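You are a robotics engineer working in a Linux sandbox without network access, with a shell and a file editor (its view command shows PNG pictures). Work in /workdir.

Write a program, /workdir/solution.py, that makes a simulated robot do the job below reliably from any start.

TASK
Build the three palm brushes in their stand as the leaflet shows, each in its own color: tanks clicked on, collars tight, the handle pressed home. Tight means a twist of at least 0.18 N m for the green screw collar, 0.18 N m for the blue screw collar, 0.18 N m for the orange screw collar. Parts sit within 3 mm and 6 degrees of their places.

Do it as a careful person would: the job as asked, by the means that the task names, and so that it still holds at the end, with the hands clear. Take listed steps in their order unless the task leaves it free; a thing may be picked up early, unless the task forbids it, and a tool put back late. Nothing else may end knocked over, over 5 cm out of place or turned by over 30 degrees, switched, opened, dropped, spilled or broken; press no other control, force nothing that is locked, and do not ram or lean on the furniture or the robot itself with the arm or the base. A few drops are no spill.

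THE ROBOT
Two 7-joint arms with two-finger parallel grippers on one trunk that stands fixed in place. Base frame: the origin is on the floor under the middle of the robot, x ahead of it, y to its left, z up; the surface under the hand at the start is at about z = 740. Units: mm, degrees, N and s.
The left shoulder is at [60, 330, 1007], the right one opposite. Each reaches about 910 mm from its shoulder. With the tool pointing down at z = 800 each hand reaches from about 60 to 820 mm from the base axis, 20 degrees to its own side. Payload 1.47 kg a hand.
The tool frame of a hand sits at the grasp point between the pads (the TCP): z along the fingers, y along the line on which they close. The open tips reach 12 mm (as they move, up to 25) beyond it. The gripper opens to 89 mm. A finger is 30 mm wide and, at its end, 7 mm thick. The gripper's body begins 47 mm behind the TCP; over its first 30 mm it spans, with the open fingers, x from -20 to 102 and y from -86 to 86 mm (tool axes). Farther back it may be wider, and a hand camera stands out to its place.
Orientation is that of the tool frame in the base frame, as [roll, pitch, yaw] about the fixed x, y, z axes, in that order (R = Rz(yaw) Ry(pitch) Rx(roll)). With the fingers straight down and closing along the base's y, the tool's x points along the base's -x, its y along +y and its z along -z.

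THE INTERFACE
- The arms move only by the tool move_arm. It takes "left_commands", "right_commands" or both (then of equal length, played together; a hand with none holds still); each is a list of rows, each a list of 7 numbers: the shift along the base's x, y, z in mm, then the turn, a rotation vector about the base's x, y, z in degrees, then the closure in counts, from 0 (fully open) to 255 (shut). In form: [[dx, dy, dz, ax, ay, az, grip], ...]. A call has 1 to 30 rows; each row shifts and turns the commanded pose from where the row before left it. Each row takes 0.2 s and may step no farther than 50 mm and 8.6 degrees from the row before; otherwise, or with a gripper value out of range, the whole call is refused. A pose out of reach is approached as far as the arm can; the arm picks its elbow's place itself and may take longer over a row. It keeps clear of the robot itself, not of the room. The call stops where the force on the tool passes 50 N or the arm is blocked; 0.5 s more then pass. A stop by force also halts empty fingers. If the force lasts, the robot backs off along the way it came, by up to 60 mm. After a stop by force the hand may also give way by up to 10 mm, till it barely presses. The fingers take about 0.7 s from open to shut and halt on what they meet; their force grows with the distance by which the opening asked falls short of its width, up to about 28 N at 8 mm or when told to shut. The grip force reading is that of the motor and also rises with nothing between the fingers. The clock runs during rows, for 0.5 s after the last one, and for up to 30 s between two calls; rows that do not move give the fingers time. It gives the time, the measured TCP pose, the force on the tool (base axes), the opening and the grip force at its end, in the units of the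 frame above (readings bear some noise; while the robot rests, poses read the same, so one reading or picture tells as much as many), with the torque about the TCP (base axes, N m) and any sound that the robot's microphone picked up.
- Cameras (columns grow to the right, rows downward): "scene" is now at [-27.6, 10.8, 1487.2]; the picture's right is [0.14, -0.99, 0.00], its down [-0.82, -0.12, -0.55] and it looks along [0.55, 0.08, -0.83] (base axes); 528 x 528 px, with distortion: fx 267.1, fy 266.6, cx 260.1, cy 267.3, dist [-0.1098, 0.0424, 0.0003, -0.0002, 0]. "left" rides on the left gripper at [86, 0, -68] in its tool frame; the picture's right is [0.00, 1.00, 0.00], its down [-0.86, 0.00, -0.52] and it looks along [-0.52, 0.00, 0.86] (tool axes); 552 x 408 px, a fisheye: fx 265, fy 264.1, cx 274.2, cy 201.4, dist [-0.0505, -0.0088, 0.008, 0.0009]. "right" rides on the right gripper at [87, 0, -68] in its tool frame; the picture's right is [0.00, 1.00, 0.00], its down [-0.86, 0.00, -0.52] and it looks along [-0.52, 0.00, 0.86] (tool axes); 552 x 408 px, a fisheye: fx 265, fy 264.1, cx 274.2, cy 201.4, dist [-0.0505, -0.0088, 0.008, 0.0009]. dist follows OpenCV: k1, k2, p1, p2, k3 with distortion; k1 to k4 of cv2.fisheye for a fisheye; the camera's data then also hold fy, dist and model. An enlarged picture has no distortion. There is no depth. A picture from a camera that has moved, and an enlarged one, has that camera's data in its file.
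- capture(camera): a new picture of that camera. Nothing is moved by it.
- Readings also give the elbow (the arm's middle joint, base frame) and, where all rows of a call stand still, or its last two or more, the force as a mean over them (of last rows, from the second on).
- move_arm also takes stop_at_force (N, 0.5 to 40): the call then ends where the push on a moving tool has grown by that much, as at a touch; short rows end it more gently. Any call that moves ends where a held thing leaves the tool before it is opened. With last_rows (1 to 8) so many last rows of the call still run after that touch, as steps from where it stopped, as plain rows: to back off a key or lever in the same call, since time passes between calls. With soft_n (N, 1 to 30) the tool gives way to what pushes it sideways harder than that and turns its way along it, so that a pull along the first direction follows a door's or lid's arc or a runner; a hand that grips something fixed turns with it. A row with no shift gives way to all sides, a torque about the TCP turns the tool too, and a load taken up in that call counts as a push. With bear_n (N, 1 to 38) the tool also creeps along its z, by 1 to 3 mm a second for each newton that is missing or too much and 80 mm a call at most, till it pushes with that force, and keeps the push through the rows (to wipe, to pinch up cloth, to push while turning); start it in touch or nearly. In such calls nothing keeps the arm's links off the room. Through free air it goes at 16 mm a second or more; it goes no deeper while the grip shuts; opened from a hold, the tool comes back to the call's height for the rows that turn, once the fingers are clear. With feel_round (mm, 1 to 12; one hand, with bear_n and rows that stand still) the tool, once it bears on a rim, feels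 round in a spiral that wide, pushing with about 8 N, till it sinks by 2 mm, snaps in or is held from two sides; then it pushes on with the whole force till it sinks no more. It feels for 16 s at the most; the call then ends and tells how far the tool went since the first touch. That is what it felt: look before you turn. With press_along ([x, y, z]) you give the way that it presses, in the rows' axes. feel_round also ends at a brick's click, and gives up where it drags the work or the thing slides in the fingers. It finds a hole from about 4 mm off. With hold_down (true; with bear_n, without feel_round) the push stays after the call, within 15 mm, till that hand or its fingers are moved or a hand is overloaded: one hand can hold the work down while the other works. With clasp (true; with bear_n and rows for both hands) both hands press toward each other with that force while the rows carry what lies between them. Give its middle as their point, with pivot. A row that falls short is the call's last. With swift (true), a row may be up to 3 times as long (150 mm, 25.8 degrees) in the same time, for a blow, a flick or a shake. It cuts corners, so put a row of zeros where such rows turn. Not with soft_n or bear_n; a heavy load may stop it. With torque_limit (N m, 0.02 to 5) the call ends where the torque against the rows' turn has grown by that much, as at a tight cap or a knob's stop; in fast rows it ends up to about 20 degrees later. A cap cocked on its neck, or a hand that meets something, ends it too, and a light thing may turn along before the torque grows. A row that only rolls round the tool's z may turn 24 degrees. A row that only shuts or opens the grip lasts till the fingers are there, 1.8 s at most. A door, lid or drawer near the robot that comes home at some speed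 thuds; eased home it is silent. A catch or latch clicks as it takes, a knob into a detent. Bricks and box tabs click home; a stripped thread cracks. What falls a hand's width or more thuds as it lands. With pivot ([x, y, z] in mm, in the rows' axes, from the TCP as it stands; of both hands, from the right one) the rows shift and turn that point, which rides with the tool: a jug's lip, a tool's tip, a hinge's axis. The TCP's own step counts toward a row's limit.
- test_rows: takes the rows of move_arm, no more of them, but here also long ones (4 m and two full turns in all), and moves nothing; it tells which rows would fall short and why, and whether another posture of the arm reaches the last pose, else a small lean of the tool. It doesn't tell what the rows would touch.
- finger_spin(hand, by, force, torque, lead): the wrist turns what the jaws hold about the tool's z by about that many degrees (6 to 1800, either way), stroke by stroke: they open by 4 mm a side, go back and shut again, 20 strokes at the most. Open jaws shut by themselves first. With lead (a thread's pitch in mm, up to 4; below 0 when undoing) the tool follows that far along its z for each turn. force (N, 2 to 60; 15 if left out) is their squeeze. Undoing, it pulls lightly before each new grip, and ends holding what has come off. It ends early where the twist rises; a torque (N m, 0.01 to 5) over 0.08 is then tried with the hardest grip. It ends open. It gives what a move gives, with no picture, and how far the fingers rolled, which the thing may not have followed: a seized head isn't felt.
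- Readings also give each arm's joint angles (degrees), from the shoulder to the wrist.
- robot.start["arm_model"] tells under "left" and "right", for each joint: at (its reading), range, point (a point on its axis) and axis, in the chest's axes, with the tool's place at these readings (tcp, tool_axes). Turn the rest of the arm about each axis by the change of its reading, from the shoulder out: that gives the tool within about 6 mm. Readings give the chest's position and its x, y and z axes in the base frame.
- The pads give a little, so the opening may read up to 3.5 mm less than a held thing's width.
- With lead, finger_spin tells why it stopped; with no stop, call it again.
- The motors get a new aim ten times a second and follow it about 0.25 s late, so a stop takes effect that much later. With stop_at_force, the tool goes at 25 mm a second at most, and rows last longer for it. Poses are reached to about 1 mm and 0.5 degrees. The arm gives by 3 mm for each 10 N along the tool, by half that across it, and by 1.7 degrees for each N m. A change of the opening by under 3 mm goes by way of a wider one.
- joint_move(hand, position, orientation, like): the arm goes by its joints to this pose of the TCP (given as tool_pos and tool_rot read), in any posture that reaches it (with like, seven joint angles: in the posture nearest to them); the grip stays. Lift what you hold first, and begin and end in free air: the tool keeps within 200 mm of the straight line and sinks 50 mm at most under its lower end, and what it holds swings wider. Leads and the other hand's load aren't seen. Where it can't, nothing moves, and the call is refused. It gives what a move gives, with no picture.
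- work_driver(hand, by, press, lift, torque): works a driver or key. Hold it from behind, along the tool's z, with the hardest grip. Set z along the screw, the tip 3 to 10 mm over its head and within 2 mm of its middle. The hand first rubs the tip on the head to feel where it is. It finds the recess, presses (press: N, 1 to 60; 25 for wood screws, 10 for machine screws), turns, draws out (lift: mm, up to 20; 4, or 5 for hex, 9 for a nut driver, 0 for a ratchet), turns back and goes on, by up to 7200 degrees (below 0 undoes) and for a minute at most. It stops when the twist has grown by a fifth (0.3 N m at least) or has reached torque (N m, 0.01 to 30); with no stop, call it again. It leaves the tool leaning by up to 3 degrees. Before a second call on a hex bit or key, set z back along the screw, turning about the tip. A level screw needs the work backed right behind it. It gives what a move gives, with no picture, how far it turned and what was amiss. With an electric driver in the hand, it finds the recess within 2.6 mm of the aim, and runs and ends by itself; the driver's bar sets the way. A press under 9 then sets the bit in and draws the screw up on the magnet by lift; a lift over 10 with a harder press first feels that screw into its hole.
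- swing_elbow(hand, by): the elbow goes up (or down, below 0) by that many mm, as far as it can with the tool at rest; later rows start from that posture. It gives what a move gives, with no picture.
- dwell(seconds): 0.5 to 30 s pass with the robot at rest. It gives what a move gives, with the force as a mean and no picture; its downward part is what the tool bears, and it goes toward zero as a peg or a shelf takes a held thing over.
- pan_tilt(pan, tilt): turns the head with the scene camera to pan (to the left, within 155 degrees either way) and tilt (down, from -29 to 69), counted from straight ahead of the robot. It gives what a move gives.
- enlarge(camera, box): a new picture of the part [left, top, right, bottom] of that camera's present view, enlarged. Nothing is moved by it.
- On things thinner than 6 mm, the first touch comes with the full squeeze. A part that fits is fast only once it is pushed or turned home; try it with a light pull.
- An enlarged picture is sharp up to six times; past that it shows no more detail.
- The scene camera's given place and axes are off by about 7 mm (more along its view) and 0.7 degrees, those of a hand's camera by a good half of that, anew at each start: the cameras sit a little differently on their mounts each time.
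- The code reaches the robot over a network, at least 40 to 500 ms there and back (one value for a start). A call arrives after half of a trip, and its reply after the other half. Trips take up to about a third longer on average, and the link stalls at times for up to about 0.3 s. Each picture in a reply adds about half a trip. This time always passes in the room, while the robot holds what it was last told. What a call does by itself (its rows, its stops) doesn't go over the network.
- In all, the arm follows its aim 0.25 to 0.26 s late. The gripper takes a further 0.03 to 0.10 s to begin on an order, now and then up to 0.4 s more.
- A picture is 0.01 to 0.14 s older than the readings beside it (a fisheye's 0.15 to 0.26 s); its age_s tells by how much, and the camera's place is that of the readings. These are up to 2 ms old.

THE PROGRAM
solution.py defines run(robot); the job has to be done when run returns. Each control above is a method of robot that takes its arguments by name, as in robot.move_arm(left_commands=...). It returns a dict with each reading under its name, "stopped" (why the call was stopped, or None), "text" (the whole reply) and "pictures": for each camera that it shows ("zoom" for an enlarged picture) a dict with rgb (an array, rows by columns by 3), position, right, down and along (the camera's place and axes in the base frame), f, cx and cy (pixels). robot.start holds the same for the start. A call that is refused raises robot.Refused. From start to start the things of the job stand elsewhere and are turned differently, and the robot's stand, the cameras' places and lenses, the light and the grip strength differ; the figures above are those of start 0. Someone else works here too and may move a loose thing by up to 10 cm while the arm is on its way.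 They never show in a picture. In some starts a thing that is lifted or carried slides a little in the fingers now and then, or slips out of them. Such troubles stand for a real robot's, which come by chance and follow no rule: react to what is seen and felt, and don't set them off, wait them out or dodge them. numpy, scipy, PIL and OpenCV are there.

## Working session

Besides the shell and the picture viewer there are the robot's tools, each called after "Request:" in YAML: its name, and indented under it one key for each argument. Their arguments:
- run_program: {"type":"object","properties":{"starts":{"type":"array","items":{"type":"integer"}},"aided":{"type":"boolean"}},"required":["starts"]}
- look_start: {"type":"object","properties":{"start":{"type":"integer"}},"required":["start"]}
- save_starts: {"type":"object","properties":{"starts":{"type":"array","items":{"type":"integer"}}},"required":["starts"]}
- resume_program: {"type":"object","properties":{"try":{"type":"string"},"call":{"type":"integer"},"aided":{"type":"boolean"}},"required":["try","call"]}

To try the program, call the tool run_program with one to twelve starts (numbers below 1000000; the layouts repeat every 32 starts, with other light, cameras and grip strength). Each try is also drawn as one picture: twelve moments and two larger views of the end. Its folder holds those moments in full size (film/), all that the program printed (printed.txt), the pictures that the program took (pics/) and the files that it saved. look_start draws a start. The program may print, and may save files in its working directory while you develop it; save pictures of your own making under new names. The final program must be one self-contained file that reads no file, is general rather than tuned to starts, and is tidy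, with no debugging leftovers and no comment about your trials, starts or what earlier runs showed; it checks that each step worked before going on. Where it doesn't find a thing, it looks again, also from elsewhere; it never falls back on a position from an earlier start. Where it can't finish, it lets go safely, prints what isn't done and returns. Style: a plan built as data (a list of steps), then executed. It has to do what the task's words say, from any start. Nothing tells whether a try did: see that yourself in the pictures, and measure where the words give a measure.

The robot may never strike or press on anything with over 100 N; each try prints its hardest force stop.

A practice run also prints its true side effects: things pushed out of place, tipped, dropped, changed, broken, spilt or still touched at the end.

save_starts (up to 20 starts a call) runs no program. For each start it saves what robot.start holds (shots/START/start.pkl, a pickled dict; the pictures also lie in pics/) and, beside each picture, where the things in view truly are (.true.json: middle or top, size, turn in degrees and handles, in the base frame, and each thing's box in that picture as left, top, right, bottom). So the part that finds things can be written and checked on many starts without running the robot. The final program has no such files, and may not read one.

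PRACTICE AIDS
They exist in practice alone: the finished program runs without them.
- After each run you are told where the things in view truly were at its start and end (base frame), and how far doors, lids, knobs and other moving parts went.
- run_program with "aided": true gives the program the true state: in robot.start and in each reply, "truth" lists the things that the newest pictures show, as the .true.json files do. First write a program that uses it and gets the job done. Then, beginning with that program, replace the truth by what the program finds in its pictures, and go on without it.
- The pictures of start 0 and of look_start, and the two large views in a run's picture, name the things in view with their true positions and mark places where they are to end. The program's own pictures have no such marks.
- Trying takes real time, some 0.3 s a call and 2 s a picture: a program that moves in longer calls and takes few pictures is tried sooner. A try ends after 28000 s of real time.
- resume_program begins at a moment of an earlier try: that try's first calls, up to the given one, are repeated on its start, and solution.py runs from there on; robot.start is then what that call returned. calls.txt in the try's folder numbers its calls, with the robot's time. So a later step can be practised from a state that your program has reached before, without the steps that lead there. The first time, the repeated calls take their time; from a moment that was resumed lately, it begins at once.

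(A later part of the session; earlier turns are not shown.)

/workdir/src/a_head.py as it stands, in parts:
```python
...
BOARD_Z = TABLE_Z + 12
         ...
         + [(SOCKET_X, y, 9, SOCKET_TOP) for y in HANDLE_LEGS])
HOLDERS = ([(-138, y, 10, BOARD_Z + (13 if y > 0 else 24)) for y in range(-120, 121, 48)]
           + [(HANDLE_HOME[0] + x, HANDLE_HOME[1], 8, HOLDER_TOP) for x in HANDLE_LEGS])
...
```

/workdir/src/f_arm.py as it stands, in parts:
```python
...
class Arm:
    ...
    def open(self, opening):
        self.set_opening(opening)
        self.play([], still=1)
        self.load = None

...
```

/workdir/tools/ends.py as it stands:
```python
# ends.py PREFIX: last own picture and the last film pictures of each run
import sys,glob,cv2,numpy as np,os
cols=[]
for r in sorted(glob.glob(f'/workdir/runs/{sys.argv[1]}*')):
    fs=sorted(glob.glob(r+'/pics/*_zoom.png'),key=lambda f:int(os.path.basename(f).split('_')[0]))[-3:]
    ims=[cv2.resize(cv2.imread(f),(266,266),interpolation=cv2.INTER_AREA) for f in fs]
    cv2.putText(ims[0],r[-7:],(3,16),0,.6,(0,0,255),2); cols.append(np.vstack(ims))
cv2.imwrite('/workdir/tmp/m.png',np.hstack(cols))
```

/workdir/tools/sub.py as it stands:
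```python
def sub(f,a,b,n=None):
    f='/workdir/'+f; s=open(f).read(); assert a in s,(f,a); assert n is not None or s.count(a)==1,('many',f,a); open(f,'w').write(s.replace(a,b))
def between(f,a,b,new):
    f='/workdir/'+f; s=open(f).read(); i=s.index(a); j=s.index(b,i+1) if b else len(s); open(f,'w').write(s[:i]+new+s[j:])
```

```bash
cd /workdir && cat src/h_plan.py src/g_bench.py src/e_room.py
```

```text
# ------------------------------------------------------------------ choosing grasps and placings

# What a grasp can be good for, with the cost of the detour that this means.
PURPOSES = {"seat": 0, "upright": 100, "lying": 200}
FALLS = {"seat": [0], "upright": [0], "lying": [0, 2.5, 5, 8]}  # how far above its place a part may be let go
SKEWS = (0, 15, -15, 25, 30, -30, 35, -45, 45, -55, 60, -60, 75, -75, 90, -90, 120, -120, 125, -145, 150, -150)
LIFT, DRAG, LEAST_GAP, MOST_LEAN = 28.0, 36.0, 1.2, 66.0

Grasp = namedtuple("Grasp", [
    "cost", "arm", "tool", "width", "opening",
    "blind",    # whether the camera sees badly from its standoff
    "way",      # how the hand moves first with the part
], defaults=[UP * LIFT])
Placing = namedtuple("Placing", "purpose fitting goal tool route")


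def skewed(skew):
    """Tool axes in a part's frame: the fingers close across its axis and lean against it by skew."""
    return spin([0, skew, 0]) @ downward(0)


@lru_cache(None)
def holds(kind, band, skew, purpose):
    """Where the TCP may lie in a part's frame for a grasp, and what each falls short by; the best first."""
    shape, fitting, axes, tip = SHAPES[kind], FITTINGS[kind], skewed(skew), tip_reach(band.width)
    middle = UP * (band.low + band.high) / 2
    places = middle - lattice(np.arange(-16, 17, 2), [0], tip - np.arange(-8, 21, 0.75))[:, :3] @ axes.T

    def on_pad(points, side, end):
        x, _, z = np.moveaxis((points - places[:, None]) @ axes, 2, 0)
        return (np.abs(x) < PAD_HALF_WIDTH + side) & (z < tip + end) & (z > tip - PAD_LENGTH + 6), x, tip - z

    touch, across, depth = on_pad(UP * np.arange(band.low + 0.25, band.high, 0.5)[:, None], -3, -0.8)
    length = touch.sum(axis=1) / 2
    across, depth = (np.sum(values * touch, axis=1) / np.maximum(2 * length, 1) for values in (across, depth))
    lack = 40 / (np.minimum(length, 16) + 1) + 0.3 * np.abs(across) + 0.1 * np.abs(depth - 16)
    wider = shape.edges[np.abs(shape.edges[:, 1]) > band.width / 2 + 0.5, :3]
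    good = (length >= 2.5) & ~on_pad(wider, 1, 0.9)[0].any(axis=1)
    x, _, z = np.moveaxis(places[:, None] + vec([-PAD_HALF_WIDTH, 0, tip], [PAD_HALF_WIDTH, 0, tip]) @ axes.T, 2, 0)
    above = {"seat": z - fitting.free + fitting.drop, "upright": z, "lying": x * np.sign(skew) + shape.radius}
    fall = np.maximum(LEAST_GAP + 0.6 - above[purpose].min(axis=1), 0)
    good, lack = good & (fall <= max(FALLS[purpose])), lack + 1.2 * fall
    order = np.argsort(lack[good])
    return places[good][order], lack[good][order]


def pinches(part, axes):
    """Where the TCP may lie to pinch a part with these tool axes, what each place falls short by, and the width."""
    skin = (part.frame.out(part.shape.edges[:, :3]) - part.centre) @ axes
    x, y, z = skin.T
    width = np.ptp(y)
    tips = lattice(range(-20, 21, 2), [y.min() + width / 2], z.min() + np.arange(4, 30))[:, :3]
    on_pad = (np.abs(x - tips[:, :1]) < PAD_HALF_WIDTH - 3) & (z < tips[:, 2:] - 2)
    tips, on_pad = tips[on_pad.any(axis=1)], on_pad[on_pad.any(axis=1)]
    bulges = np.where(on_pad, np.array([[y], [-y]]), -np.inf)
    touch = bulges > bulges.max(axis=2, keepdims=True) - 0.4
    one, other = touch @ skin / touch.sum(axis=2, keepdims=True)
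    short, slant = 1 - (one - other)[:, 1] / width, norm((one - other)[:, ::2], axis=1) / width
    across, _, depth = (tips - (one + other) / 2).T
    lack = 100 * short + 20 * slant + 0.3 * np.abs(across) + 0.3 * np.abs(depth - 16)
    good = (short < 0.08) & (slant < 0.45) & (width < FULL_OPENING - 20)
    return Frame(part.centre, axes).out(tips[good] - UP * tip_reach(width)), lack[good], width


def cheapest_first(grasps):
    return sorted(filter(None, grasps), key=lambda grasp: grasp.cost)


def end_frames(purpose, part):
    """The ways a part, given as it stands upright, may be turned when it is put down for a purpose."""
    tips = [spin([0, 90, 0]), spin([0, -90, 0])] if purpose == "lying" else [np.eye(3)]
    yaws = range(0, 360, 15 if part.shape.round else 180)
    return [spin(UP * yaw) @ part.frame.R @ tip for yaw in yaws for tip in tips]


def fitting_for(purpose, part):
    """How a part goes in when it is put down for a purpose, or None if it is just set on the ground."""
    return part.fitting if purpose == "seat" else None if part.shape.round else IN_HOLDERS


def room_for(blocks, tool, width, opening):
    """How much room the hand has to come, to close and to lift; or to set down, to open and to leave."""
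    shut, wide = hand_balls(width), hand_balls(opening)
    return min([clearance(blocks, tool.shifted(-back * tool.axis), wide, 14) for back in (0, 15, 38, STANDOFF)]
               + [clearance(blocks, tool.shifted(UP * up), shut, 14) for up in (0, LIFT / 2, LIFT)])


class Planner:
    """Finds how a part can get to its seat, if need be by way of a stop on the board."""

    def __init__(self, bench, arms, seat):
        self.bench, self.arms, self.seat = bench, arms, seat
        self.can_seat, self.surroundings = lru_cache(None)(self.can_seat), lru_cache(None)(self.surroundings)

    def others(self, arm):
        return [block for other in self.arms if other is not arm for block in other.blocks()]

    def can_put(self, arm, goal, grip, width):
        """Whether a hand that has a part in this grip, given in the part's frame, can let it go at a goal."""
        blocks = self.bench.blocks()
        tools = [Frame(goal.frame.p, axes) @ grip for axes in end_frames("upright", goal)]
        return any(room_for(blocks, tool, width, width + 10) > 0
                   and arm.reaches(tool.shifted(UP * 60), tool, standoff(tool))
                   for tool in sorted(tools, key=arm.effort))

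    def can_seat(self, arm, band, skew):
        grip = Frame(holds(self.seat.kind, band, skew, "seat")[0][0], skewed(skew))
        return self.can_put(arm, self.seat.shifted(UP * self.seat.fitting.drop), grip, band.width)

    def options(self, part, purposes):
        """Hand, axes and purpose of every grasp to be thought of, each with the least that it costs."""
        part = part.facing(np.cross(UP, part.frame.axis) if 1 < part.tilt < 179 else level(90))
        for turn, skew in itertools.product(range(0, 360, 15 if part.shape.round else 180), SKEWS):
            frame = part.frame @ Frame(np.zeros(3), spin(UP * turn))
            tool = Frame(part.centre, frame.R @ skewed(skew))
            if angle(tool.axis, -UP) > MOST_LEAN:
                continue
            for arm in self.arms:
                tried = sum(kind == part.kind and angle(axis, UP @ skewed(skew)) < 12 for kind, axis in arm.in_vain)
                effort = arm.effort(tool) + 0.02 * norm(arm.aim.p - tool.p) + 70 * tried
                for purpose, band in itertools.product(purposes, part.fitting.bands):
                    last_lean = skew - np.sign(skew) * 90 if purpose == "lying" else skew
                    if -62 < last_lean < 37 and (skew or purpose != "lying"):
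                        yield PURPOSES[purpose] + 0.6 * abs(last_lean) + effort, arm, frame, skew, band, purpose

    def surroundings(self, part):
        """What stands round a part, that with the ground, and what of it the finger tips may meet."""
        things = nearby(self.bench.things(part), part.centre, 350)
        blocks = self.bench.grounds() + things
        return things, blocks, nearby(blocks, part.centre, part.shape.bound + 45)

    def grasp(self, part, arm, axes, places, costs, width):
        """The best grasp with these tool axes at one of these places, or None."""
        things, blocks, close = self.surroundings(part)
        for opening in width + vec(20, 9):
            tips = np.vstack([lattice(np.linspace(-1, 1, 5) * PAD_HALF_WIDTH, vec(w, w + 14, -w, -w - 14) / 2,
                                      [tip_reach(w)]) for w in (width, opening)])[:, :3] @ axes.T
            gaps = np.min([block.distance(places[:, None] + tips).min(axis=1) for block in close]
                          + [np.full(len(places), 3.0)], axis=0)
            best = np.argmin(costs - gaps + 1000 * (gaps < LEAST_GAP))
            tool = Frame(places[best], axes)
            if (gaps[best] >= LEAST_GAP and room_for(blocks, tool, width, opening) >= LEAST_GAP - 0.1
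                    and arm.reaches(standoff(tool), tool, tool.shifted(UP * LIFT))):
                camera = standoff(tool).out(arm.mount.p)
                gaze = np.linspace([*camera, 0], [*part.centre, 12], 12)[:-2]
                blind = clearance(things, BASE, gaze) < 0 or angle(camera - part.centre, UP) > 62
                tight = 1.2 * (14 - room_for(things, tool, width, opening)) + 0.5 * (width + 20 - opening)
                awkward = not arm.reaches(standoff(tool), tool, at_ease=True)
                return Grasp(costs[best] + tight + 20 * blind + 40 * awkward, arm, tool, width, opening, blind)
        return None

    def grasps(self, part, purposes=tuple(PURPOSES)):
        """The grasps that are possible, the best first."""
        waiting = []
        for cost, arm, frame, skew, band, purpose in sorted(self.options(part, purposes), key=lambda way: way[0]):
            while waiting and waiting[0].cost <= cost + 3:
                yield waiting.pop(0)
            places, lacks = holds(part.kind, band, skew, purpose)
            if len(places) and (purpose != "seat" or self.can_seat(arm, band, skew)):
                grasp = self.grasp(part, arm, frame.R @ skewed(skew), frame.out(places), cost + lacks, band.width)
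                waiting = cheapest_first([*waiting, grasp])
        yield from waiting
        if not part.shape.round:
            yield from cheapest_first(self.grasps_across(part))

    def grasps_across(self, handle):
        """Grasps on the bar of the handle when it has fallen over, by which it can be stood up in its holders."""
        offsets = lattice([0, -7, 7, -14, 14], [0], range(2, 13))[:, :3]
        lacks = 0.3 * np.abs(offsets[:, 0]) - offsets[:, 2]
        for arm, side, yaw in itertools.product(self.arms, (90, -90), (0, 180)):
            tips = Frame(handle.waist, handle.frame.R @ spin([side, 0, 0]) @ downward(yaw))
            tool = tips @ Frame(-UP * tip_reach(BAR_HEIGHT))
            if (angle(tool.axis, -UP) <= MOST_LEAN
                    and self.can_put(arm, self.bench.holders(), handle.frame.inverse() @ tool, BAR_HEIGHT)):
                yield self.grasp(handle, arm, tool.R, tool.out(offsets), arm.effort(tool) + lacks, BAR_HEIGHT)

    def any_grasps(self, part):
        """Grasps that are good enough to move a part: proper ones, then pinches on its outermost points."""
        yield from self.grasps(part, ("upright", "lying"))
        for lean in (0, 25, -25) if part.shape.round else ():
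            ways = [(axes, *pinches(part, axes)) for axes in (downward(yaw, lean, yaw) for yaw in range(0, 360, 15))]
            yield from cheapest_first(
                self.grasp(part, arm, axes, places, lacks + arm.effort(Frame(part.centre, axes)), width)
                for axes, places, lacks, width in ways if len(places) for arm in self.arms)

    def drags(self, part):
        """Ways to set the shut finger tips on top of a part and to drag it into the open."""
        things, blocks, _ = self.surroundings(part)
        walls = things + [ground for ground in self.bench.grounds() if ground.frame.p[2] + 18 > part.bottom]
        crest = part.corners[part.corners[:, 2] > part.corners[:, 2].max() - 0.5].mean(axis=0)

        def freedom(bearing):
            points = part.centre + np.linspace(0, DRAG * level(bearing), 8)
            return np.sqrt(np.clip(np.min([wall.distance(points) for wall in walls], axis=0), 0, 40)).sum()

        for bearing in sorted(self.bench.stand.yaw + np.arange(0, 360, 10), key=freedom, reverse=True)[:12]:
            way = DRAG * level(bearing)
            if beyond(self.bench.stand, part.centre + way, TABLE) > -40:
                continue
            for lean, turn, y, arm in itertools.product((0, 30, 55), (0, 180), (0, 2.5, -2.5, 5, -5), self.arms):
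                edge = np.sign(lean) * (13 if turn else -13)
                tool = Frame(crest, downward(bearing + turn, lean, bearing + 180)) @ Frame([edge, y, -tip_reach(0)])
                if (all(room_for(blocks, tool.shifted(share * way), 0, 0) > 0.8 for share in np.linspace(0, 1, 6))
                        and arm.reaches(standoff(tool), tool, tool.shifted(way), at_ease=True)):
                    yield Grasp(0, arm, tool, 0, 0, True, way)

    def goals(self, arm, purpose):
        """The ways to put down the part in a hand for a purpose: the cost, how it is let go and how it ends."""
        load = arm.load
        place = self.seat if purpose == "seat" or load.shape.round else self.bench.holders()
        spots = [place.frame.p] if fitting_for(purpose, load) else self.bench.free_spots(place.centre)
        for (rank, spot), axes in itertools.product(enumerate(spots), end_frames(purpose, place)):
            goal = load.at(Frame(spot, axes))
            goal = goal.shifted(UP * load.fitting.drop if purpose == "seat" else spot - [*goal.centre[:2], goal.bottom])
            averted = angle(goal.frame.axis, -level(arm.bearing(spot)))     # it will be taken from its top end
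            for fall in FALLS[purpose]:
                yield 6 * rank + 0.5 * averted * (purpose == "lying") + 3 * fall, goal.shifted(UP * fall), goal

    def placings(self, arm):
        """Where and how the part in this hand can be put, the best first."""
        load, grip, blocks, width = arm.load, arm.load.frame.inverse(), self.bench.blocks(), arm.opening

        def possible(purpose, rise):
            ways = [(cost, goal, end, goal.frame @ grip) for cost, goal, end in self.goals(arm, purpose)]
            for _, goal, end, tool in sorted(ways, key=lambda way: way[0] + arm.effort(way[3])):
                if ((angle(tool.axis, -UP) <= MOST_LEAN or fitting_for(purpose, load) is IN_HOLDERS)
                        and room_for(blocks, tool, width, width + 10) >= 0 and clearance(blocks, tool, HAND_BODY) >= 4
                        and arm.reaches(tool.shifted(UP * rise), tool, standoff(tool))
                        and (purpose != "lying" or any(self.grasps(end, ("seat", "upright"))))):
                    yield goal, tool

        for purpose in PURPOSES if load.shape.round else ("seat", "upright"):
            fitting = fitting_for(purpose, load)
            rise = LIFT + load.slack + (fitting.mouth - fitting.seat if fitting else 0)
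            for goal, tool in itertools.islice(possible(purpose, rise), 8):
                route = arm.route(tool.shifted(UP * rise), blocks + self.others(arm), then=(tool, standoff(tool)))
                if route:
                    yield Placing(purpose, fitting, goal, tool, route)
# ------------------------------------------------------------------ what stands where

STACK = ("head", "valve", "tank", "plunger", "button", "collar")
OWN_COLORS = {"valve": "red", "plunger": "white", "handle": "wood"}


def sight_lines(view, part):
    """Points between a camera and a part, off the part and off what it is stacked with."""
    points = np.linspace(part.corners[::37], view.camera.p, 40).reshape(-1, 3)
    points = points[norm((points - part.centre)[:, :2], axis=1) > 30]
    return np.c_[np.vstack([points, view.camera.p]), np.zeros(len(points) + 1)]


class Bench:
    """The stand, the leaflet and the parts, as they were last seen."""

    def __init__(self, stand, order, leaflet):
        self.stand, self.order, self.leaflet = stand, order, leaflet
        self.loose = []
        self.built = {}     # by kind and by the brush that it belongs to
        self.clicked = {}   # by brush, whether its tank is clicked on; None stands for the handle
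        self.stops = []     # where parts have been set down on their way

    def unbuilt(self):
        places = [*itertools.product(STACK, COLORS), ("handle", None)]
        return [(kind, OWN_COLORS.get(kind, brush)) for kind, brush in places if (kind, brush) not in self.built]

    def missing(self):
        return list((Counter(self.unbuilt()) - Counter((part.kind, part.color) for part in self.loose)).elements())

    def stack(self, brush):
        return [self.built[kind, brush] for kind in FITTINGS if (kind, brush) in self.built]

    def seat(self, kind, brush):
        """The part as it will sit when it has been put in."""
        if kind == "handle":
            place, axes = self.stand.out([SOCKET_X, 0, 0]), self.stand.R @ spin(UP * 90)
        else:
            wide = [part for part in self.stack(brush)[:STACK.index(kind)] if part.shape.radius > 20]
            place, axes = wide[-1].centre if wide else self.seat_centre(brush), self.stand.R
        return Part(kind, OWN_COLORS.get(kind, brush), Frame([*place[:2], FITTINGS[kind].seat], axes))

    def holders(self):
        """The handle as it stands in its holders."""
        return Part("handle", "wood", self.stand.home @ Frame(HANDLE_HOME))

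    def seat_centre(self, brush):
        return self.stand.out(seat_place(brush, self.order))

    def move_stand(self, frame):
        stand = Stand(frame, self.stand.home)
        self.built = {place: part.at(stand @ self.stand.inverse() @ part.frame) for place, part in self.built.items()}
        self.stand = stand

    def grounds(self):
        return [Block(self.stand.frame_of(surface) @ Frame([*surface.centre, surface.top - 20]), (*surface.half, 20))
                for surface in (TABLE, BOARD, PLATE)]

    def things(self, without=None):
        """All that stands on the ground, as obstacles."""
        width, height = LEAFLET_SIZE
        blocks = [Block(self.leaflet @ Frame([15, 0, height / 2]), (21, width / 2 + 8, height / 2 + 10))]
        blocks += [Block(frame @ Frame([x, y, top - 15]), (radius, 15))
                   for frame, posts in ((self.stand, RINGS), (self.stand.home, HOLDERS)) for x, y, radius, top in posts]
        blocks += [block for part in self.loose if part is not without for block in part.blocks(3)]
        return blocks + [block for part in self.built.values() for block in part.blocks()]

    def blocks(self, without=None):
        return self.grounds() + self.things(without)

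    def hide_in(self, view, target=None):
        """Leave all that is known out of a view, except for a target and what lies behind it."""
        width, height = LEAFLET_SIZE
        face = self.leaflet.out(lattice([0], np.linspace(-0.5, 0.5, 22) * width, np.linspace(0, height, 16))[:, :3])
        others = [part for part in [*self.loose, *self.built.values()] if part is not target]
        behind = np.zeros_like(view.hidden)
        for hull, blocks in [(face, self.things()[:1])] + [piece for part in others for piece in part.pieces()]:
            hull = hull[view.camera.into(hull)[:, 2] > 30]
            if len(hull) > 2:
                in_front = target is None or clearance(blocks, BASE, sight_lines(view, target), 1) < 0
                cover(view.hidden if in_front else behind, view.project(hull), 255, 2)
        if target is not None:
            cover(behind, view.project(target.corners), 0, int(12 * view.scale(target.centre)))
            view.hidden |= behind

    def free_spots(self, near, count=10):
        """Level places with room round them, the best first."""
        grid = self.stand.home.out(lattice(range(-165, 100, 20), range(-300, 520, 20), [BOARD_Z + 8])[:, :3])
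        room = np.min([block.distance(grid) for block in self.things()], axis=0)
        spots = []
        used = sum(norm(grid - stop, axis=1) < 50 for stop in self.stops[-3:-1])
        for i in np.argsort(0.12 * norm(grid - near, axis=1) - np.minimum(room, 100) + 20 * used):
            grounds = grounds_near(self.stand, grid[i], 42)
            if (room[i] > 42 and grounds in ([BOARD_Z], [TABLE_Z]) and len(spots) < count
                    and all(norm(grid[i] - spot) > 50 for spot in spots)):
                spots.append(vec(*grid[i, :2], grounds[0]))
        return spots
# ------------------------------------------------------------------ obstacles


class Block:
    """An obstacle: a box, or a cylinder about z if only radius and half height are given."""

    def __init__(self, frame, half):
        self.frame, self.half = frame, vec(*half)
        self.bound = norm(self.half)

    def distance(self, points):
        local = self.frame.into(points)
        if len(self.half) == 2:
            local = np.stack([np.hypot(local[..., 0], local[..., 1]), local[..., 2]], axis=-1)
        outside = np.abs(local) - self.half
        return norm(np.maximum(outside, 0), axis=-1) + np.minimum(outside.max(axis=-1), 0)


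class Cluster:
    """An obstacle made of balls (x, y, z, radius) given in a frame."""

    def __init__(self, frame, balls):
        self.points, self.radii = frame.out(balls[:, :3]), balls[:, 3]
        self.frame = Frame(self.points.mean(axis=0))
        self.bound = (norm(self.points - self.frame.p, axis=1) + self.radii).max()

    def distance(self, points):
        return (norm(points[..., None, :] - self.points, axis=-1) - self.radii).min(axis=-1)


def nearby(blocks, point, within):
    return [block for block in blocks if block.distance(point) < within]


def clearance(blocks, frame, balls, enough=30.0):
    """Least distance between the blocks and balls given in a frame."""
    points = frame.out(balls[:, :3])
    middles = np.array([block.frame.p for block in blocks]).reshape(-1, 3)
    gaps = cdist(middles, points) - balls[:, 3] - np.reshape([block.bound for block in blocks], (-1, 1))
    least = enough
    for i in np.flatnonzero(gaps.min(axis=1) < enough):
        near = gaps[i] < least
        if near.any():
            least = min(least, (blocks[i].distance(points[near]) - balls[near, 3]).min())
    return least


def lattice(xs, ys, zs, radius=0.0):
    return np.array(list(itertools.product(xs, ys, zs, [radius])), float)


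PAD_HALF_WIDTH = 15.0
PAD_LENGTH = 38.0
FULL_OPENING = 88.5
HAND_BODY = np.vstack([
    lattice([-13, 0, 13], np.linspace(-42, 42, 7), [-57], 12),
    lattice([-14, 14], np.linspace(-38, 38, 5), [-75, -95], 17),
    lattice([-15, 15], [-33, 0, 33], [-115, -138], 23),
    lattice([-43], [-8, 8], [-90, -106], 17),
    lattice([0], [0], [-165], 44),
    lattice([0], [-50], [-165], 20),
    lattice([0], [0], [-205, -245], 52),
    lattice([87], [0], [-80], 25),
    lattice([65], [0], [-98], 14),
    lattice([47], [0], [-112], 14),
])


def tip_reach(opening):
    """How far the finger tips stand beyond the TCP at this opening."""
    return 25.5 - 57 + np.sqrt(57 ** 2 - (opening / 2 - 7.5) ** 2)


def finger_balls(opening):
    y, tip = opening / 2, tip_reach(opening)
    across = np.linspace(-PAD_HALF_WIDTH, PAD_HALF_WIDTH, 7)
    one = np.vstack(
        [lattice(across, [y, y + 7], tip - vec(0, 5, 12, 20, 29, PAD_LENGTH)),
         lattice([-3, 3], [y + 8], tip - vec(15, 23, 31, 39), 5.5),
         lattice([-7, 0, 7], [y + 11], tip - vec(45, 55), 7.5)]
        + [lattice([0], [y + 13 + s], [tip - 48 - s], 9) for s in (7, 14, 21, 28)])
    return np.vstack([one, one * vec(1, -1, 1, 1)])


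def hand_balls(opening):
    return np.vstack([finger_balls(opening), HAND_BODY])
```

```bash
cd /workdir && cat src/c2_kit.py src/i_scout.py
```

```text
# ------------------------------------------------------------------ the kit

SHAPES = {
    "head": Shape(
        Lathe([(0, 0), (24, 0), (24, 16), (0, 16)], drawn=False),
        Lathe([(4.6, 16), (26, 16), (27, 17), (27, 29), (26, 30), (19.5, 30), (19.5, 35), (18.5, 36),
               (14, 36), (14, 30), (5.6, 30), (4.6, 29)])),
    "valve": Shape(Lathe([(0, 0), (3, 0), (4, 1), (4, 10), (7, 10), (7, 20.5), (5.5, 22), (0, 22)])),
    "tank": Shape(Lathe([(21, 0), (22.5, 0), (23.5, 1), (23.5, 37), (22.5, 38), (18.6, 38), (18.6, 47), (17.5, 48),
                         (13, 48), (13, 38), (5.4, 38), (4.6, 37.2), (4.6, 30), (20, 30), (20, 1)])),
    "plunger": Shape(Lathe([(0, 0), (3, 0), (4, 1), (4, 24), (9, 24), (9, 38.5), (7.5, 40), (0, 40)])),
    "button": Shape(Lathe([(10.5, 0), (17.9, 0), (17.9, 3), (12.9, 3), (12.9, 13), (10.9, 16), (3, 18), (0, 18),
                           (0, 12), (10.5, 12)])),
    "collar": Shape(Lathe([(20, 0), (25.3, 0), (25.3, 13.5), (23, 16), (13.8, 16), (13.8, 13), (20, 13)])),
    "handle": Shape(
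        Lathe([(0, 112), (0.3, 112), (2.8, 113.2), (4, 116), (4, 126), (2.8, 128.8), (0.3, 130), (0, 130)],
              stretch=(50, 4)),
        *(Lathe([(0, 0), (3, 0), (4, 1), (4, 113), (0, 113)], (x, 0), painted=False) for x in HANDLE_LEGS)),
    "stand": Shape(
        Lathe([(0, 0), (0.8, 0), (3, 2.2), (3, 7.8), (0.8, 10), (0, 10)], PLATE.centre, np.subtract(PLATE.half, 3)),
        *(Lathe([(4.4, 10), (8.5, 10), (8.5, 24), (5.6, 24), (4.4, 22.8)], (SOCKET_X, y)) for y in HANDLE_LEGS)),
}

Band = namedtuple("Band", "low high width")
Fitting = namedtuple("Fitting", [
    "bands",    # where the pads may grip it
    "seat",     # the height of its bottom when it is in
    "mouth",    # that height when it is about to enter
    "free",     # from how far up the fingers can reach it when it is in
    "shows",    # from how far up it can be seen then
    "drop",     # how far it may slide in by itself
    "push",     # how far past its seat the hand aims, to press it there
    "force",    # the push at which the hand stops
    "snaps",    # whether it is heard to snap home
], defaults=[False])
FITTINGS = {
    "head": Fitting([Band(17, 29, 54)], PLATE_Z, PLATE_Z + 10, 12, 0, 0, 1.2, 8),
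    "valve": Fitting([Band(10, 20.5, 14)], PLATE_Z + 20, PLATE_Z + 30, 16, 10, 3.5, 0, 8),
    "tank": Fitting([Band(1, 37, 47)], PLATE_Z + 30, PLATE_Z + 36, 4, 0, 0, 4, 15, True),
    "plunger": Fitting([Band(24, 38.5, 18)], PLATE_Z + 44, PLATE_Z + 68, 34, 29, 6, 0, 8),
    "button": Fitting([Band(3, 13, 26), Band(0, 3, 36)], PLATE_Z + 78, PLATE_Z + 84, 0, 0, 0, 0.8, 7),
    "collar": Fitting([Band(0, 13.5, 50.6)], PLATE_Z + 73, PLATE_Z + 83, 1, 0, 0, 1.2, 7),
    "handle": Fitting([Band(115, 127, 16)], PLATE_Z, SOCKET_TOP, 100, 14, 0, 5, 18, True),
}
IN_HOLDERS = FITTINGS["handle"]._replace(seat=BOARD_Z, mouth=HOLDER_TOP, push=0, force=8, snaps=False)


class Part:
    """A part of the kit. Its frame stands under its middle, z pointing up as it is built in."""

    def __init__(self, kind, color, frame, score=0.0, shows_from=None):
        self.kind, self.color, self.frame, self.score = kind, color, frame, score
        self.shows_from = shows_from    # set where it is among other parts: the height from which it shows
        self.shape, self.fitting = SHAPES[kind], FITTINGS.get(kind)
        self.paint = f"pale {color}" if kind == "tank" else color

    def __str__(self):
        return f"{self.color} {self.kind}"

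    def at(self, frame):
        return Part(self.kind, self.color, frame, self.score, self.shows_from)

    def shifted(self, by):
        return self.at(self.frame.shifted(by))

    def showing_from(self, height):
        return Part(self.kind, self.color, self.frame, self.score, height)

    def facing(self, y):
        """The same part, its frame turned about its axis so that y points about this way."""
        if not self.shape.round:
            y = self.frame.R[:, 1] * np.copysign(1, self.frame.R[:, 1] @ y)
        if abs(y @ self.frame.axis) > 0.9:
            return self
        x = unit(np.cross(y, self.frame.axis))
        return self.at(Frame(self.frame.p, np.array([x, np.cross(self.frame.axis, x), self.frame.axis]).T))

    @cached_property
    def centre(self):
        return self.frame.out(self.shape.middle)

    @property
    def waist(self):
        """The middle of where it is gripped."""
        band = self.fitting.bands[0]
        return self.frame.out(UP * (band.low + band.high) / 2)

    @property
    def slack(self):
        """The extra room that it needs below it when carried: a long part can slide far before it drops."""
        band = self.fitting.bands[0]
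        return max(band.high - band.low - 16, 0)

    @cached_property
    def corners(self):
        return self.frame.out(self.shape.corners)

    @property
    def bottom(self):
        return self.corners[:, 2].min()

    @property
    def tilt(self):
        return angle(self.frame.axis, UP)

    @property
    def lies_flat(self):
        """Whether it would stay like this on level ground."""
        slender = self.shape.height > 2 * self.shape.radius
        return abs(self.tilt - 90) > 86 or slender and abs(self.tilt - 90) < 15

    def matches(self, other):
        return norm(self.centre - other.centre) < 3 and angle(self.frame.axis, other.frame.axis) < 8

    def overlaps(self, other):
        if not (self.shape.round and other.shape.round):
            return False
        return norm(self.centre - other.centre) < 0.65 * (self.shape.radius + other.shape.radius) + 4

    def pieces(self):
        """The corners and the obstacles of each piece."""
        return [(self.frame.out(piece.rings.reshape(-1, 3)), list(piece.blocks(self.frame, 0)))
                for piece in self.shape.pieces]

    def blocks(self, margin=0.0):
        return [block for piece in self.shape.pieces for block in piece.blocks(self.frame, margin)]

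    def balls(self):
        points = np.vstack([self.corners[::5], self.frame.out(self.shape.surface[::5, :3])])
        return np.c_[points, np.ones(len(points))]

    def sight(self, eye):
        """What a camera at this point sees of the part, in the base frame."""
        frame = self.frame
        if self.shape.round:
            frame = Frame(frame.p, frame.R @ spin(UP * heading(frame.into(eye))))
        sight = self.shape.sight(frame.into(eye))
        if self.shows_from is not None:
            sight = sight._replace(weights=sight.weights * (sight.points[:, 2] >= self.shows_from),
                                   body=sight.body[sight.body[:, 2] >= self.shows_from])
        return sight._replace(points=frame.out(sight.points), tangents=sight.tangents @ frame.R.T,
                              outward=sight.outward @ frame.R.T, body=frame.out(sight.body),
                              bare=frame.out(sight.bare))
# ------------------------------------------------------------------ looking around

GAZE = vec(-0.36, 0, 0.933)     # from a hand's camera past its fingers, in the tool's axes
NEAR_TILES = [(0, 0), (0, 330), (0, -330)]
FAR_TILES = [(0, 660), (280, 380), (280, -330), (280, 700)]
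SWEEP = sorted(itertools.product((-140, 60, 240), range(-330, 700, 190)), key=lambda place: norm(place))
# For the left hand: its yaw and lean, its camera's distance, and how far left of the middle seat it aims.
CALIBRATION_VIEWS = ((75, 0, 250, 70), (90, 0, 165, 0), (0, 0, 200, -60), (-90, 0, 165, 0), (-100, 0, 250, -50),
                     (-60, 30, 240, 0), (0, 0, 200, 70))


class Scout:
    """Finds and measures things with the three cameras, and keeps the bench up to date."""

    def __init__(self, link, arms):
        self.link, self.arms = link, arms
        self.head = Eye(link, "scene", link.robot.start["pictures"]["scene"])
        self.bench = None
        self.mirages = []   # sightings that a close look did not bear out
        self.vain_searches = 0

    def obstacles(self, arm):
        unknown = [Block(Frame([700, 0, TABLE_Z]), (500, 900, 150))]
        others = [block for other in self.arms if other is not arm for block in other.blocks()]
        return (self.bench.blocks() if self.bench else unknown) + others

    def park(self, *arms):
        for arm in arms:
            for _ in range(4):
                if arm.rests:
                    break
                route = arm.route(arm.rest, self.obstacles(arm))
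                if route:
                    arm.travel(route, still=0)
                else:
                    arm.shift(UP * 40, step=5, stop_at_force=8)
            else:
                raise Trouble(f"the {arm.side} hand has no clear way to its rest")

    def make_way(self, arm):
        self.park(*(other for other in self.arms if other is not arm))

    def from_head(self, point, radius):
        return self.head.look(Eye.given(self.head.lens), point, radius)

    def hover(self, arm, point, distance, yaws, lean=0.0):
        """Bring a hand's camera over a point, at the first of these yaws that it can take."""
        self.make_way(arm)
        for stretch, yaw in itertools.product((0, 12, 25, 40), yaws):
            axes = spin(level(arm.bearing(point) - 90) * stretch) @ downward(yaw, lean, yaw)
            goal = Frame(point - axes @ (arm.mount.p + distance * GAZE), axes)
            route = arm.reaches(goal) and arm.route(goal, self.obstacles(arm), FULL_OPENING)
            if route:
                arm.set_opening(FULL_OPENING)
                arm.travel(route)
                return True
        return False

    def hovering(self, point, distance, sides=3):
        """Gives the nearer arm each time it has its camera over a point, from another side."""
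        arm = min(self.arms, key=lambda arm: norm(point - arm.shoulder) + 0.3 * norm(point - arm.aim.p))
        for turn in np.roll([0, 100, -100], self.vain_searches)[:sides]:
            if self.hover(arm, point, distance, arm.bearing(point) + turn + vec(0, 45, -45)):
                yield arm

    def find_stand(self):
        self.park(*self.arms)
        for gaze in (None, (0, 52), (25, 48), (-25, 48)):
            if gaze:
                self.link("pan_tilt", pan=gaze[0], tilt=gaze[1])
                self.head.lens = self.link("capture", camera="scene")["pictures"]["scene"]
            for y in (0, 280, -280):
                view = self.from_head(vec(530, y, PLATE_Z), 240)
                view.gains = rough_gains(view)
                stand, order = stand_in(view) or (None, None)
                if stand:
                    self.head.gains = grey_gains(view, stand)
                    leaflet = self.leaflet_behind(stand)
                    if leaflet:
                        self.bench = Bench(stand, order, leaflet)
                        self.bench.loose = [handle_in_holders(self.from_head(stand.out(HANDLE_HOME), 240), stand)]
                        return
        raise Trouble("the stand and its leaflet were not found")

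    def calibrate(self, side):
        arm, bench = next(arm for arm in self.arms if arm.side == side), self.bench
        eye, middle = arm.eye, bench.stand.out([0, 0, PLATE_Z])
        eye.correction, eye.offset = BASE, np.zeros(3)
        views, tools = [], []
        for yaw, lean, distance, y in np.multiply(CALIBRATION_VIEWS, [arm.outward, 1, 1, arm.outward]):
            if self.hover(arm, bench.stand.out([0, y, PLATE_Z]), distance, [yaw], lean):
                views.append(arm.look(middle, 115))
                tools.append(arm.tool)
        if len(views) < 5:
            raise Trouble(f"the {side} hand cannot view the stand")
        eye.offset = solve_offset(tools, [view.camera for view in views])
        eye.gains = np.median([grey_gains(view, bench.stand) for view in views], axis=0)
        for view in views:
            view.camera, view.gains = view.camera.shifted(eye.offset), eye.gains
        eye.correction, bench.stand = solve_camera(views, bench.stand, bench.order, 4, 20)

    def calibrate_head(self):
        bench = self.bench
        self.park(*self.arms)
        self.head.correction = BASE
        view = self.from_head(bench.stand.out([0, 0, PLATE_Z]), 240)
        self.head.correction, _ = solve_camera([view], bench.stand, bench.order, 8, 0.05)
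        bench.loose = []
        bench.leaflet = self.leaflet_behind(bench.stand) or bench.leaflet

    def leaflet_behind(self, stand):
        return leaflet_in(self.from_head(stand.out([200, 0, PLATE_Z]), 420), stand)

    def add_missing(self, views, least):
        """Take the missing parts that these views show into the bench's list. Gives them."""
        bench = self.bench
        for view in views:
            bench.hide_in(view)
        found = parts_in(views, bench.missing(), bench.stand)
        found = [part for part in found if part.score > least and not any(map(part.overlaps, bench.loose))]
        bench.loose += found
        return found

    def search_round(self, point, radius, distance, sides=1):
        return any(self.add_missing([arm.look(point, radius)], LIKELY) for arm in self.hovering(point, distance, sides))

    def survey(self):
        """Find the missing parts: from the head and, where that misses or doubts one, from close by."""
        bench = self.bench
        for tiles in (NEAR_TILES, FAR_TILES):
            if not bench.missing():
                return
            self.park(*self.arms)
            if ("handle", "wood") in bench.missing():
                handle = handle_in_holders(self.from_head(bench.holders().centre, 140), bench.stand)
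                bench.loose += [handle] * (handle.score > SEEN)
            views = [self.from_head(bench.stand.out([*tile, PLATE_Z]), 240) for tile in tiles]
            for part in self.add_missing(views, SEEN):
                if part.score < LIKELY or part.tilt > 5 or any(map(part.overlaps, self.mirages)):
                    bench.loose.remove(part)
                    self.search_round(part.centre, max(75, 1.5 * part.shape.bound), 220, sides=2)
        for place in SWEEP:
            if bench.missing() and self.vain_searches < 3:
                self.search_round(bench.stand.out([*place, BOARD_Z]), 160, 300)
        self.vain_searches += bool(bench.missing())

    def examine(self, arm, part):
        """Measure a loose part from where the hand is; it may have been moved."""
        bench = self.bench
        for radius in (part.shape.bound + 30, 150):
            view = arm.look(part.centre, radius)
            bench.hide_in(view, part)
            raised = part.bottom if part.bottom > PLATE_Z + 3 else 0
            if part.shape.round or part.tilt > 30:
                pixel = view.project(part.centre if part.shape.round else part.waist)
                found = [search(view, part.kind, part.color, pixel, bench.stand, raised, [part.frame])]
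            else:
                found = [handle_in_holders(view, bench.stand)]
            if found[0].score < (SURE if part.shape.round else LIKELY):
                found += parts_in([view], [(part.kind, part.color)], bench.stand)
            found = max(found, key=lambda seen: seen.score + 0.05 * seen.matches(part))
            if found.score > (CONFIRMED if found.matches(part) else LIKELY):
                bench.loose[bench.loose.index(part)] = found
                return found
        bench.loose.remove(part)
        self.mirages.append(part)
        raise Trouble(f"the {part} is not where it was")

    def seated(self, arm, seat):
        """The part as a hand's camera sees it in its seat, or None if it does not sit there."""
        view = arm.look(seat.centre, seat.shape.bound + 22)
        self.bench.hide_in(view, seat)
        part = track(view, seat.showing_from(seat.fitting.shows), 4, pointing(UP, 1.5), bottom_at(seat.bottom))
        free = fit(view, part, pointing(UP, 6), bottom_at(seat.bottom, 5), reaches=(2, 1.2, 0.7, 0.5))
        most_tilt, most_rise = (4.5, 3) if seat.shape.radius > 10 else (12, 6)    # a pin is either in or well up
        if (part.score > (0.45 if seat.shape.round else 0.3) and norm(part.centre - seat.centre) < 4
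                and free.tilt < most_tilt and abs(free.centre[2] - seat.centre[2]) < most_rise):
            return seat.shifted((part.centre - seat.centre) * [1, 1, 0])
        return None

    def follow_stand(self):
        """Measure the stand again, by its outline: it is loose and may have been moved."""
        bench, flat = self.bench, (pointing(UP, 0.05), bottom_at(BOARD_Z, 0.02))
        for arm in self.hovering(bench.stand.out([0, 0, PLATE_Z]), 330):
            known = Part("stand", "white", bench.stand.shifted(UP * BOARD_Z), shows_from=0)
            view = arm.look(known.centre, 165)
            bench.hide_in(view)
            found = track(view, known, 10, *flat)
            if found.score > LIKELY:
                if norm(found.corners - known.corners, axis=1).max() > 0.9:
                    bench.move_stand(found.frame)
                return
            view = arm.look(known.centre, 260)
            small = coarse(view, known.shape, known.centre)
            starts = [known.at(known.frame @ Frame([x, y, 0], spin(UP * turn))) for turn in range(-15, 16, 3)
                      for x, y in itertools.product((-90, -30, 30, 90), repeat=2)]
            found = track(view, best_of(best_shift(small, start, 35) for start in starts), 5, *flat)
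            if found.score > 0.4:
                bench.move_stand(found.frame)
        raise Trouble("the stand is not seen well")

    def look_at_seat(self, seat):
        sightings = (self.seated(arm, seat) for arm in self.hovering(seat.centre, 190 + seat.shape.height / 2))
        return next(filter(None, sightings), None)

    def inspect(self, brush):
        """See how far a brush is really built, and whether its next part lies askew on it."""
        bench = self.bench
        for kind in STACK[len(bench.stack(brush))::-1] if brush else ["handle"]:
            known = bench.built.pop((kind, brush), None)
            part = self.look_at_seat(known or bench.seat(kind, brush))
            if part:
                bench.built[kind, brush] = part
                return
            seat = bench.seat(kind, brush)
            if brush and (kind, seat.color) in bench.missing() and self.find_askew(seat):
                return

    def find_askew(self, seat):
        """Whether a part is found on its seat without sitting in it; it then counts as loose."""
        for arm in self.hovering(seat.centre, 200, sides=2):
            view = arm.look(seat.centre, seat.shape.bound + 30)
            self.bench.hide_in(view, seat)
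            part = best_of(search(view, seat.kind, seat.color, view.project(seat.centre + UP * up), self.bench.stand,
                                  seat.bottom + up) for up in (0, seat.fitting.mouth - seat.bottom))
            if part.score > LIKELY and part.bottom > seat.bottom - 4:
                self.bench.loose.append(part)
                return True
        return False
```

```bash
cd /workdir && cat dev/mock.py; cat runs/035_start24/printed.txt; ls runs/035_start24
```

```text
exec(open('/workdir/dev/lib.py').read())
import traceback
VERB='-v' in sys.argv
def layout(rng,stand):
    parts=[Part('handle','wood',stand@Frame(HANDLE_HOME,spin([rng.uniform(-6,6),0,0])),1)]
    posts=[Block(stand@Frame([x,y,top-15]),(r,15)) for x,y,r,top in RINGS+HOLDERS]+parts[0].blocks()
    for kind in STACK:
        for c in COLORS:
            while True:
                u=rng.random(); tilt=0
                if kind in('valve','plunger','tank') and u<.3: tilt={'valve':90,'plunger':81,'tank':90}[kind]
                elif kind=='tank' and u<.5: tilt=180
                elif '-hard' in sys.argv and u>.85: tilt=180
                p=stand.out([rng.uniform(-175,150),rng.uniform(-395,470),0])
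                g=grounds_near(stand,p,SHAPES[kind].bound)
                if len(g)>1 or g[0]==PLATE_Z: continue
                q=Part(kind,OWN_COLORS.get(kind,c),Frame.along(p,spin(level(rng.uniform(0,360))*tilt)@UP),1)
                q=q.shifted(vec(*p[:2],g[0])-vec(*q.centre[:2],q.bottom))
                if kind not in('valve','plunger') and tilt==0 and rng.random()<.3:
                    R=SHAPES[kind].pieces[0].profile[:,0].max(); t=rng.uniform(np.degrees(np.arcsin(6.2/R)),np.degrees(np.arcsin(11.5/R))-8*(kind=='tank'))
                    e=rng.choice([0,0,0,180,180,180,90,-90]); n=level(e); at=vec(*BOARD.centre,0)+n*[*BOARD.half,0]+level(e+90)*[*BOARD.half,0]*rng.uniform(-.9,.9)
                    fr=Frame(stand.out(at)+n*(12/np.tan(np.radians(t))-R)+UP*TABLE_Z); q=q.at(fr.turned(level(e+90)*t,fr.p+n*R))
                elif tilt in(90,81) and rng.random()<.6:
                    e=rng.choice([0,180]); n=level(e); q=q.shifted(vec(0,0,TABLE_Z-q.bottom)); q=q.shifted(n*(rng.uniform(0,20)+155-((q.corners-stand.out([-38,0,0]))@n).min()))
                if clearance(posts+[b for o in parts for b in o.blocks()],BASE,q.balls())>12: parts.append(q); break
    return parts
class Fake:
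    class Refused(Exception): pass
    def __init__(s,seed):
        s.start=pickle.load(open(f'/workdir/shots/{seed%16}/start.pkl','rb')); rng=np.random.default_rng(seed)
        s.stand=Stand(Frame([rng.choice([458,508,558,608]),rng.uniform(-50,100),0])); s.parts=layout(rng,s.stand)
        s.leaflet=s.stand@Frame([215,rng.uniform(-150,150),TABLE_Z],spin(UP*rng.uniform(-8,8))@spin([0,27,0]))
        s.r={k:v for k,v in s.start.items() if k!='pictures'}; l=Link(s); s.a={n:Arm(l,n) for n in('left','right')}; s.held={}; s.jm=0
        for a in s.a.values(): a.q=a.joints; a.w=88.5
    def reply(s,stopped=None):
        for n,a in s.a.items():
            s.r.update({n+'_tool_pos':a.aim.p,n+'_tool_rot':Rotation.from_matrix(a.aim.R).as_euler('xyz',degrees=True),n+'_joint angles':a.q,n+'_gripper_width':a.w,n+'_ft_torque':[0,0,.5*(len(s.held)==2)],n+'_contact_force':[0,0,0]})
        return dict(s.r,stopped=stopped,text='heard: snap'*any(h[0].fitting.snaps for h in s.held.values()))
    def hit(s,n,a):
        mine=s.held.get(n,(None,))[0]
        for p in s.parts:
            if p is not mine and norm(p.centre-a.aim.p)<200:
                c=clearance(p.blocks(),a.aim,hand_balls(a.w))
                if c<-1: print('   HIT',n,p,round(c,1))
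        if a.aim.p[2]<950 and min(b.aim.p[2] for b in s.a.values() if b is not a)<950:
            o=[b for b in s.a.values() if b is not a][0]; c=clearance([Cluster(o.aim,hand_balls(o.w))],a.aim,hand_balls(a.w))
            if c<2: print('   HANDS',round(c,1))
    def move_arm(s,**k):
        for n,a in s.a.items():
            for row in k.get(n+'_commands',[]):
                f=3 if k.get('swift') else 1; roll=norm(np.cross(row[3:6],a.aim.axis))<.05 and norm(row[:3])<.01
                if norm(row[:3])>50*f or norm(row[3:6])>max(8.6*f,24*roll): raise s.Refused(str(row))
                a.aim=Frame(a.aim.p+row[:3],spin(row[3:6])@a.aim.R); q=a.chain.solve(a.q,a.aim,30)
                s.r['clock']+=max(.2,norm(row[:3])/25*('stop_at_force' in k))
                if q is None or q[3]<15 or np.abs(q).max()>175: print('   UNREACH',n,q)
                else: a.q=q
                w=float(np.clip((252-row[6])/2.83,0,88.5))
                if n in s.held and w>a.w+1:
                    p,rel=s.held.pop(n)
                    if rel and p.shape.round and p.tilt>30: p.__dict__=p.shifted(UP*(max(grounds_near(s.stand,p.centre,0))-p.bottom)).__dict__
                    if p.tilt<1 and abs(p.bottom-p.fitting.seat-p.fitting.drop+p.fitting.push)<1: p.__dict__=p.shifted(UP*(p.fitting.seat-p.bottom)).__dict__; p.fixed=1
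                    if getattr(p,'fixed',0) and p.kind=='collar' and rel is None: p.__dict__=p.shifted(UP*(max(830,p.bottom-2.6)-p.bottom)).__dict__; p.fixed=1
                if n not in s.held and w<a.w-1:
                    c=[(b.width,id(p),p) for p in s.parts for b in p.fitting.bands for h in np.linspace(b.low+.5,b.high-.5,9) for x,y,z in [a.aim.into(p.frame.out([0,0,h]))] if abs(x)<15 and abs(y)<6 and -38<z-tip_reach(b.width)<0 and w<b.width<a.w]
                    c=[(np.ptp(e[m,1]),0,p) for p in s.parts if p.shape.round and abs(p.frame.axis@a.aim.R[:,1])>.03 for e in [a.aim.into(p.frame.out(p.shape.edges[:,:3]))] for m in [(abs(e[:,0])<13)&(abs(e[:,1])<a.w/2)&(abs(e[:,2]-tip_reach(20)+19)<19)] if m.sum()>20] or c
                    if c: a.w,_,p=max(c); s.held[n]=p,None if getattr(p,'fixed',0) else a.aim.inverse()@p.frame
                if n not in s.held: a.w=w
                elif s.held[n][1]: p,rel=s.held[n]; p.__dict__=p.at(a.aim@rel).__dict__
                s.hit(n,a)
        s.r['clock']+=.8
        return s.reply()
    def test_rows(s,**k): return dict(text='every row is in reach',stopped=None)
    def joint_move(s,hand,position,orientation,like):
        a=s.a[hand]; a.aim=Frame(position,Rotation.from_euler('xyz',orientation,degrees=True).as_matrix()); a.q=vec(*like); s.jm+=1; s.r['clock']+=4
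        if hand in s.held: print('   joint move with load')
        return s.reply()
def _fs(s): s.park(*s.arms); r=s.link.robot; s.bench=Bench(r.stand,COLORS,r.leaflet); s.bench.loose=[r.parts[0]]
def _sv(s): s.park(*s.arms); s.bench.loose=[p.at(p.frame) for p in s.link.robot.parts if not getattr(p,'fixed',0)]
def _ex(s,arm,p):
    q=min((q for q in s.link.robot.parts if str(q)==str(p)),key=lambda q:norm(q.centre-p.centre)); q=q.at(q.frame); s.bench.loose[s.bench.loose.index(p)]=q; return q
def _cal(s,side):
    arm=[a for a in s.arms if a.side==side][0]
    for yaw,lean,d,y in CALIBRATION_VIEWS:
        if not s.hover(arm,s.bench.stand.out([0,y*arm.outward,PLATE_Z]),d,[yaw*arm.outward],lean): print('   no cal view',yaw)
Scout.find_stand=_fs; Scout.survey=_sv; Scout.calibrate=_cal; Scout.calibrate_head=lambda s:None
Scout.search_round=Scout.inspect=Scout.follow_stand=lambda *a:None; Scout.examine=_ex; Scout.seated=lambda s,v,seat,*a:seat; Arm.look=lambda *a,**k:1
in_fingers=lambda v,t,p:p
_g=Job.grip
def grip(s,part,g):
    if VERB or part.tilt>10: print(f"  {s.link.readings['clock']:.0f} {part} tilt {part.tilt:.0f} {g.arm.side} lean {angle(g.tool.axis,-UP):.0f} skew {angle(g.tool.axis,-part.frame.axis):.0f} cost {g.cost:.0f} cpu {time.process_time()-T0:.0f}") if VERB else 0
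    s.link.robot.picks=getattr(s.link.robot,'picks',0)+1
    return _g(s,part,g)
Job.grip=grip
def drag(s,part,g):
    print('   DRAG',part,part.tilt); p=min(s.link.robot.parts,key=lambda p:norm(p.centre-part.centre)); p.__dict__=p.shifted(g.way).__dict__; s.bench.loose.remove(part)
Job.drag=drag
for seed in [int(a) for a in sys.argv[1:] if a.isdigit()]:
    r=Fake(seed); T0=time.process_time()
    try: run(r)
    except Trouble as e: print('  TROUBLE',e)
    print(seed,r.stand.p,'clock',round(r.r['clock']),'picks',r.picks,'jm',r.jm,'cpu',round(time.process_time()-T0))
put in the valve of the blue brush: the red valve could not be set upright
put in the valve of the blue brush: the red valve could not be set upright
put in the valve of the blue brush: the red valve could not be set upright
put in the valve of the blue brush: the red valve did not come along
put in the valve of the blue brush: there is no way to grasp the red valve
put in the valve of the blue brush: there is no way to grasp the red valve
carry the red valve: the left hand did not arrive: stopped in row 15 (left hand): the held thing left the tool; the commanded pose is now the measured one
put in the valve of the blue brush: the red valve slipped out
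put in the valve of the blue brush: there is no way to grasp the red valve
Not done: put in the valve of the blue brush; put in the tank of the blue brush; click on the blue tank; put in the plunger of the blue brush; put in the button of the blue brush; put in the collar of the blue brush; screw down the blue collar; tighten the blue collar; check the brushes; put in the handle; press the handle home; check the handle
calls.txt
film
film.png
pics
printed.txt
solution.py
```

```bash
cd /workdir && python3 - <<'E'
exec(open('tools/sub.py').read())
sub('src/a_head.py','[(-138, y, 10, BOARD_Z + (13 if y > 0 else 24)) for y in range(-120, 121, 48)]','[(-143, y, 8.5, BOARD_Z + (10 if y > 0 else 24)) for y in range(-115, 116, 46)]')
E
cat dev/lib.py; ls shots; python3 tools/ends.py 035
```

```text
import glob,pickle,sys,time
for _f in sorted(glob.glob('/workdir/src/*.py')): exec(compile(open(_f).read(),_f,'exec'))
np.set_printoptions(precision=1,suppress=True,linewidth=200)
def pk(f):
    out=[]
    with open(f,'rb') as h:
        while True:
            try: out.append(pickle.load(h))
            except EOFError: return out
def views(run,*tags):
    out=[]
    for d in pk(run+'/views.pkl'):
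        if tags and not any(d['tag'].startswith(t) for t in tags): continue
        v=View(dict(f=d['f'],cx=d['c'][0],cy=d['c'][1],rgb=cv2.imdecode(d['png'],1)),Frame(d['p'],d['R']),d['gains']); v.hidden=cv2.imdecode(d['hidden'],0); v.d=d; v.run=run; out.append(v)
    return out
def bgr(v): return np.ascontiguousarray(np.clip(v.raw*(v.gains/v.gains.min()),0,255).astype(np.uint8)[...,::-1])
def label(im,s,y=12):
    cv2.putText(im,s,(3,y),0,.42,(0,0,0),3); cv2.putText(im,s,(3,y),0,.42,(0,255,255),1); return im
def sheet(ims,cols,f='/workdir/tmp/m.png'):
    ims=list(ims); ims+=[np.zeros_like(ims[0])]*(-len(ims)%cols)
    cv2.imwrite(f,np.vstack([np.hstack(ims[i:i+cols]) for i in range(0,len(ims),cols)]))
exec(open('/workdir/dev/old.py').read())
def picview(f,gains=np.ones(3)):
    import json
    d=json.load(open(f[:-4]+'.json')); d['rgb']=cv2.imread(f)[...,::-1]; return View(d,Eye.given(d),gains)
def rich(o):
    if isinstance(o,tuple) and o and isinstance(o[0],str) and o[0]=='F': return Frame(*o[1:])
    if isinstance(o,tuple) and o and isinstance(o[0],str) and o[0]=='P': return Part(o[1],o[2],rich(o[3]),*o[4:])
    if isinstance(o,list): return [rich(x) for x in o]
    if isinstance(o,dict): return {k:rich(x) for k,x in o.items()}
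    return o
def bench_of(v):
    b=Bench(None,None,None); vars(b).update(rich(v.d['bench'])); b.stand=Stand(b.stand); return b
class Replay:
    class Refused(Exception): pass
    def test_rows(s,**k): return dict(text='')
def job_at(run,n):
    run='/workdir/runs/'+run; r=Replay(); r.start=pickle.load(open(run+'/first.pkl','rb')); job=Job(r)
    st=rich([s for k,s in pk(run+'/states.pkl') if k<=n][-1]); job.scout.bench=Bench(None,None,None); vars(job.bench).update(st['bench']); job.bench.stand=Stand(job.bench.stand)
    job.link.readings=[c['r'] for c in pk(run+'/calls.pkl') if c['n']<=n and 'left_tool_pos' in c['r']][-1]
    for a in job.arms: a.aim=a.tool
    for e,x in zip([a.eye for a in job.arms]+[job.scout.head],st['eyes']): e.correction,e.offset,e.gains=x
    return job
0
1
10
11
12
13
14
15
2
3
4
5
6
7
8
9
```

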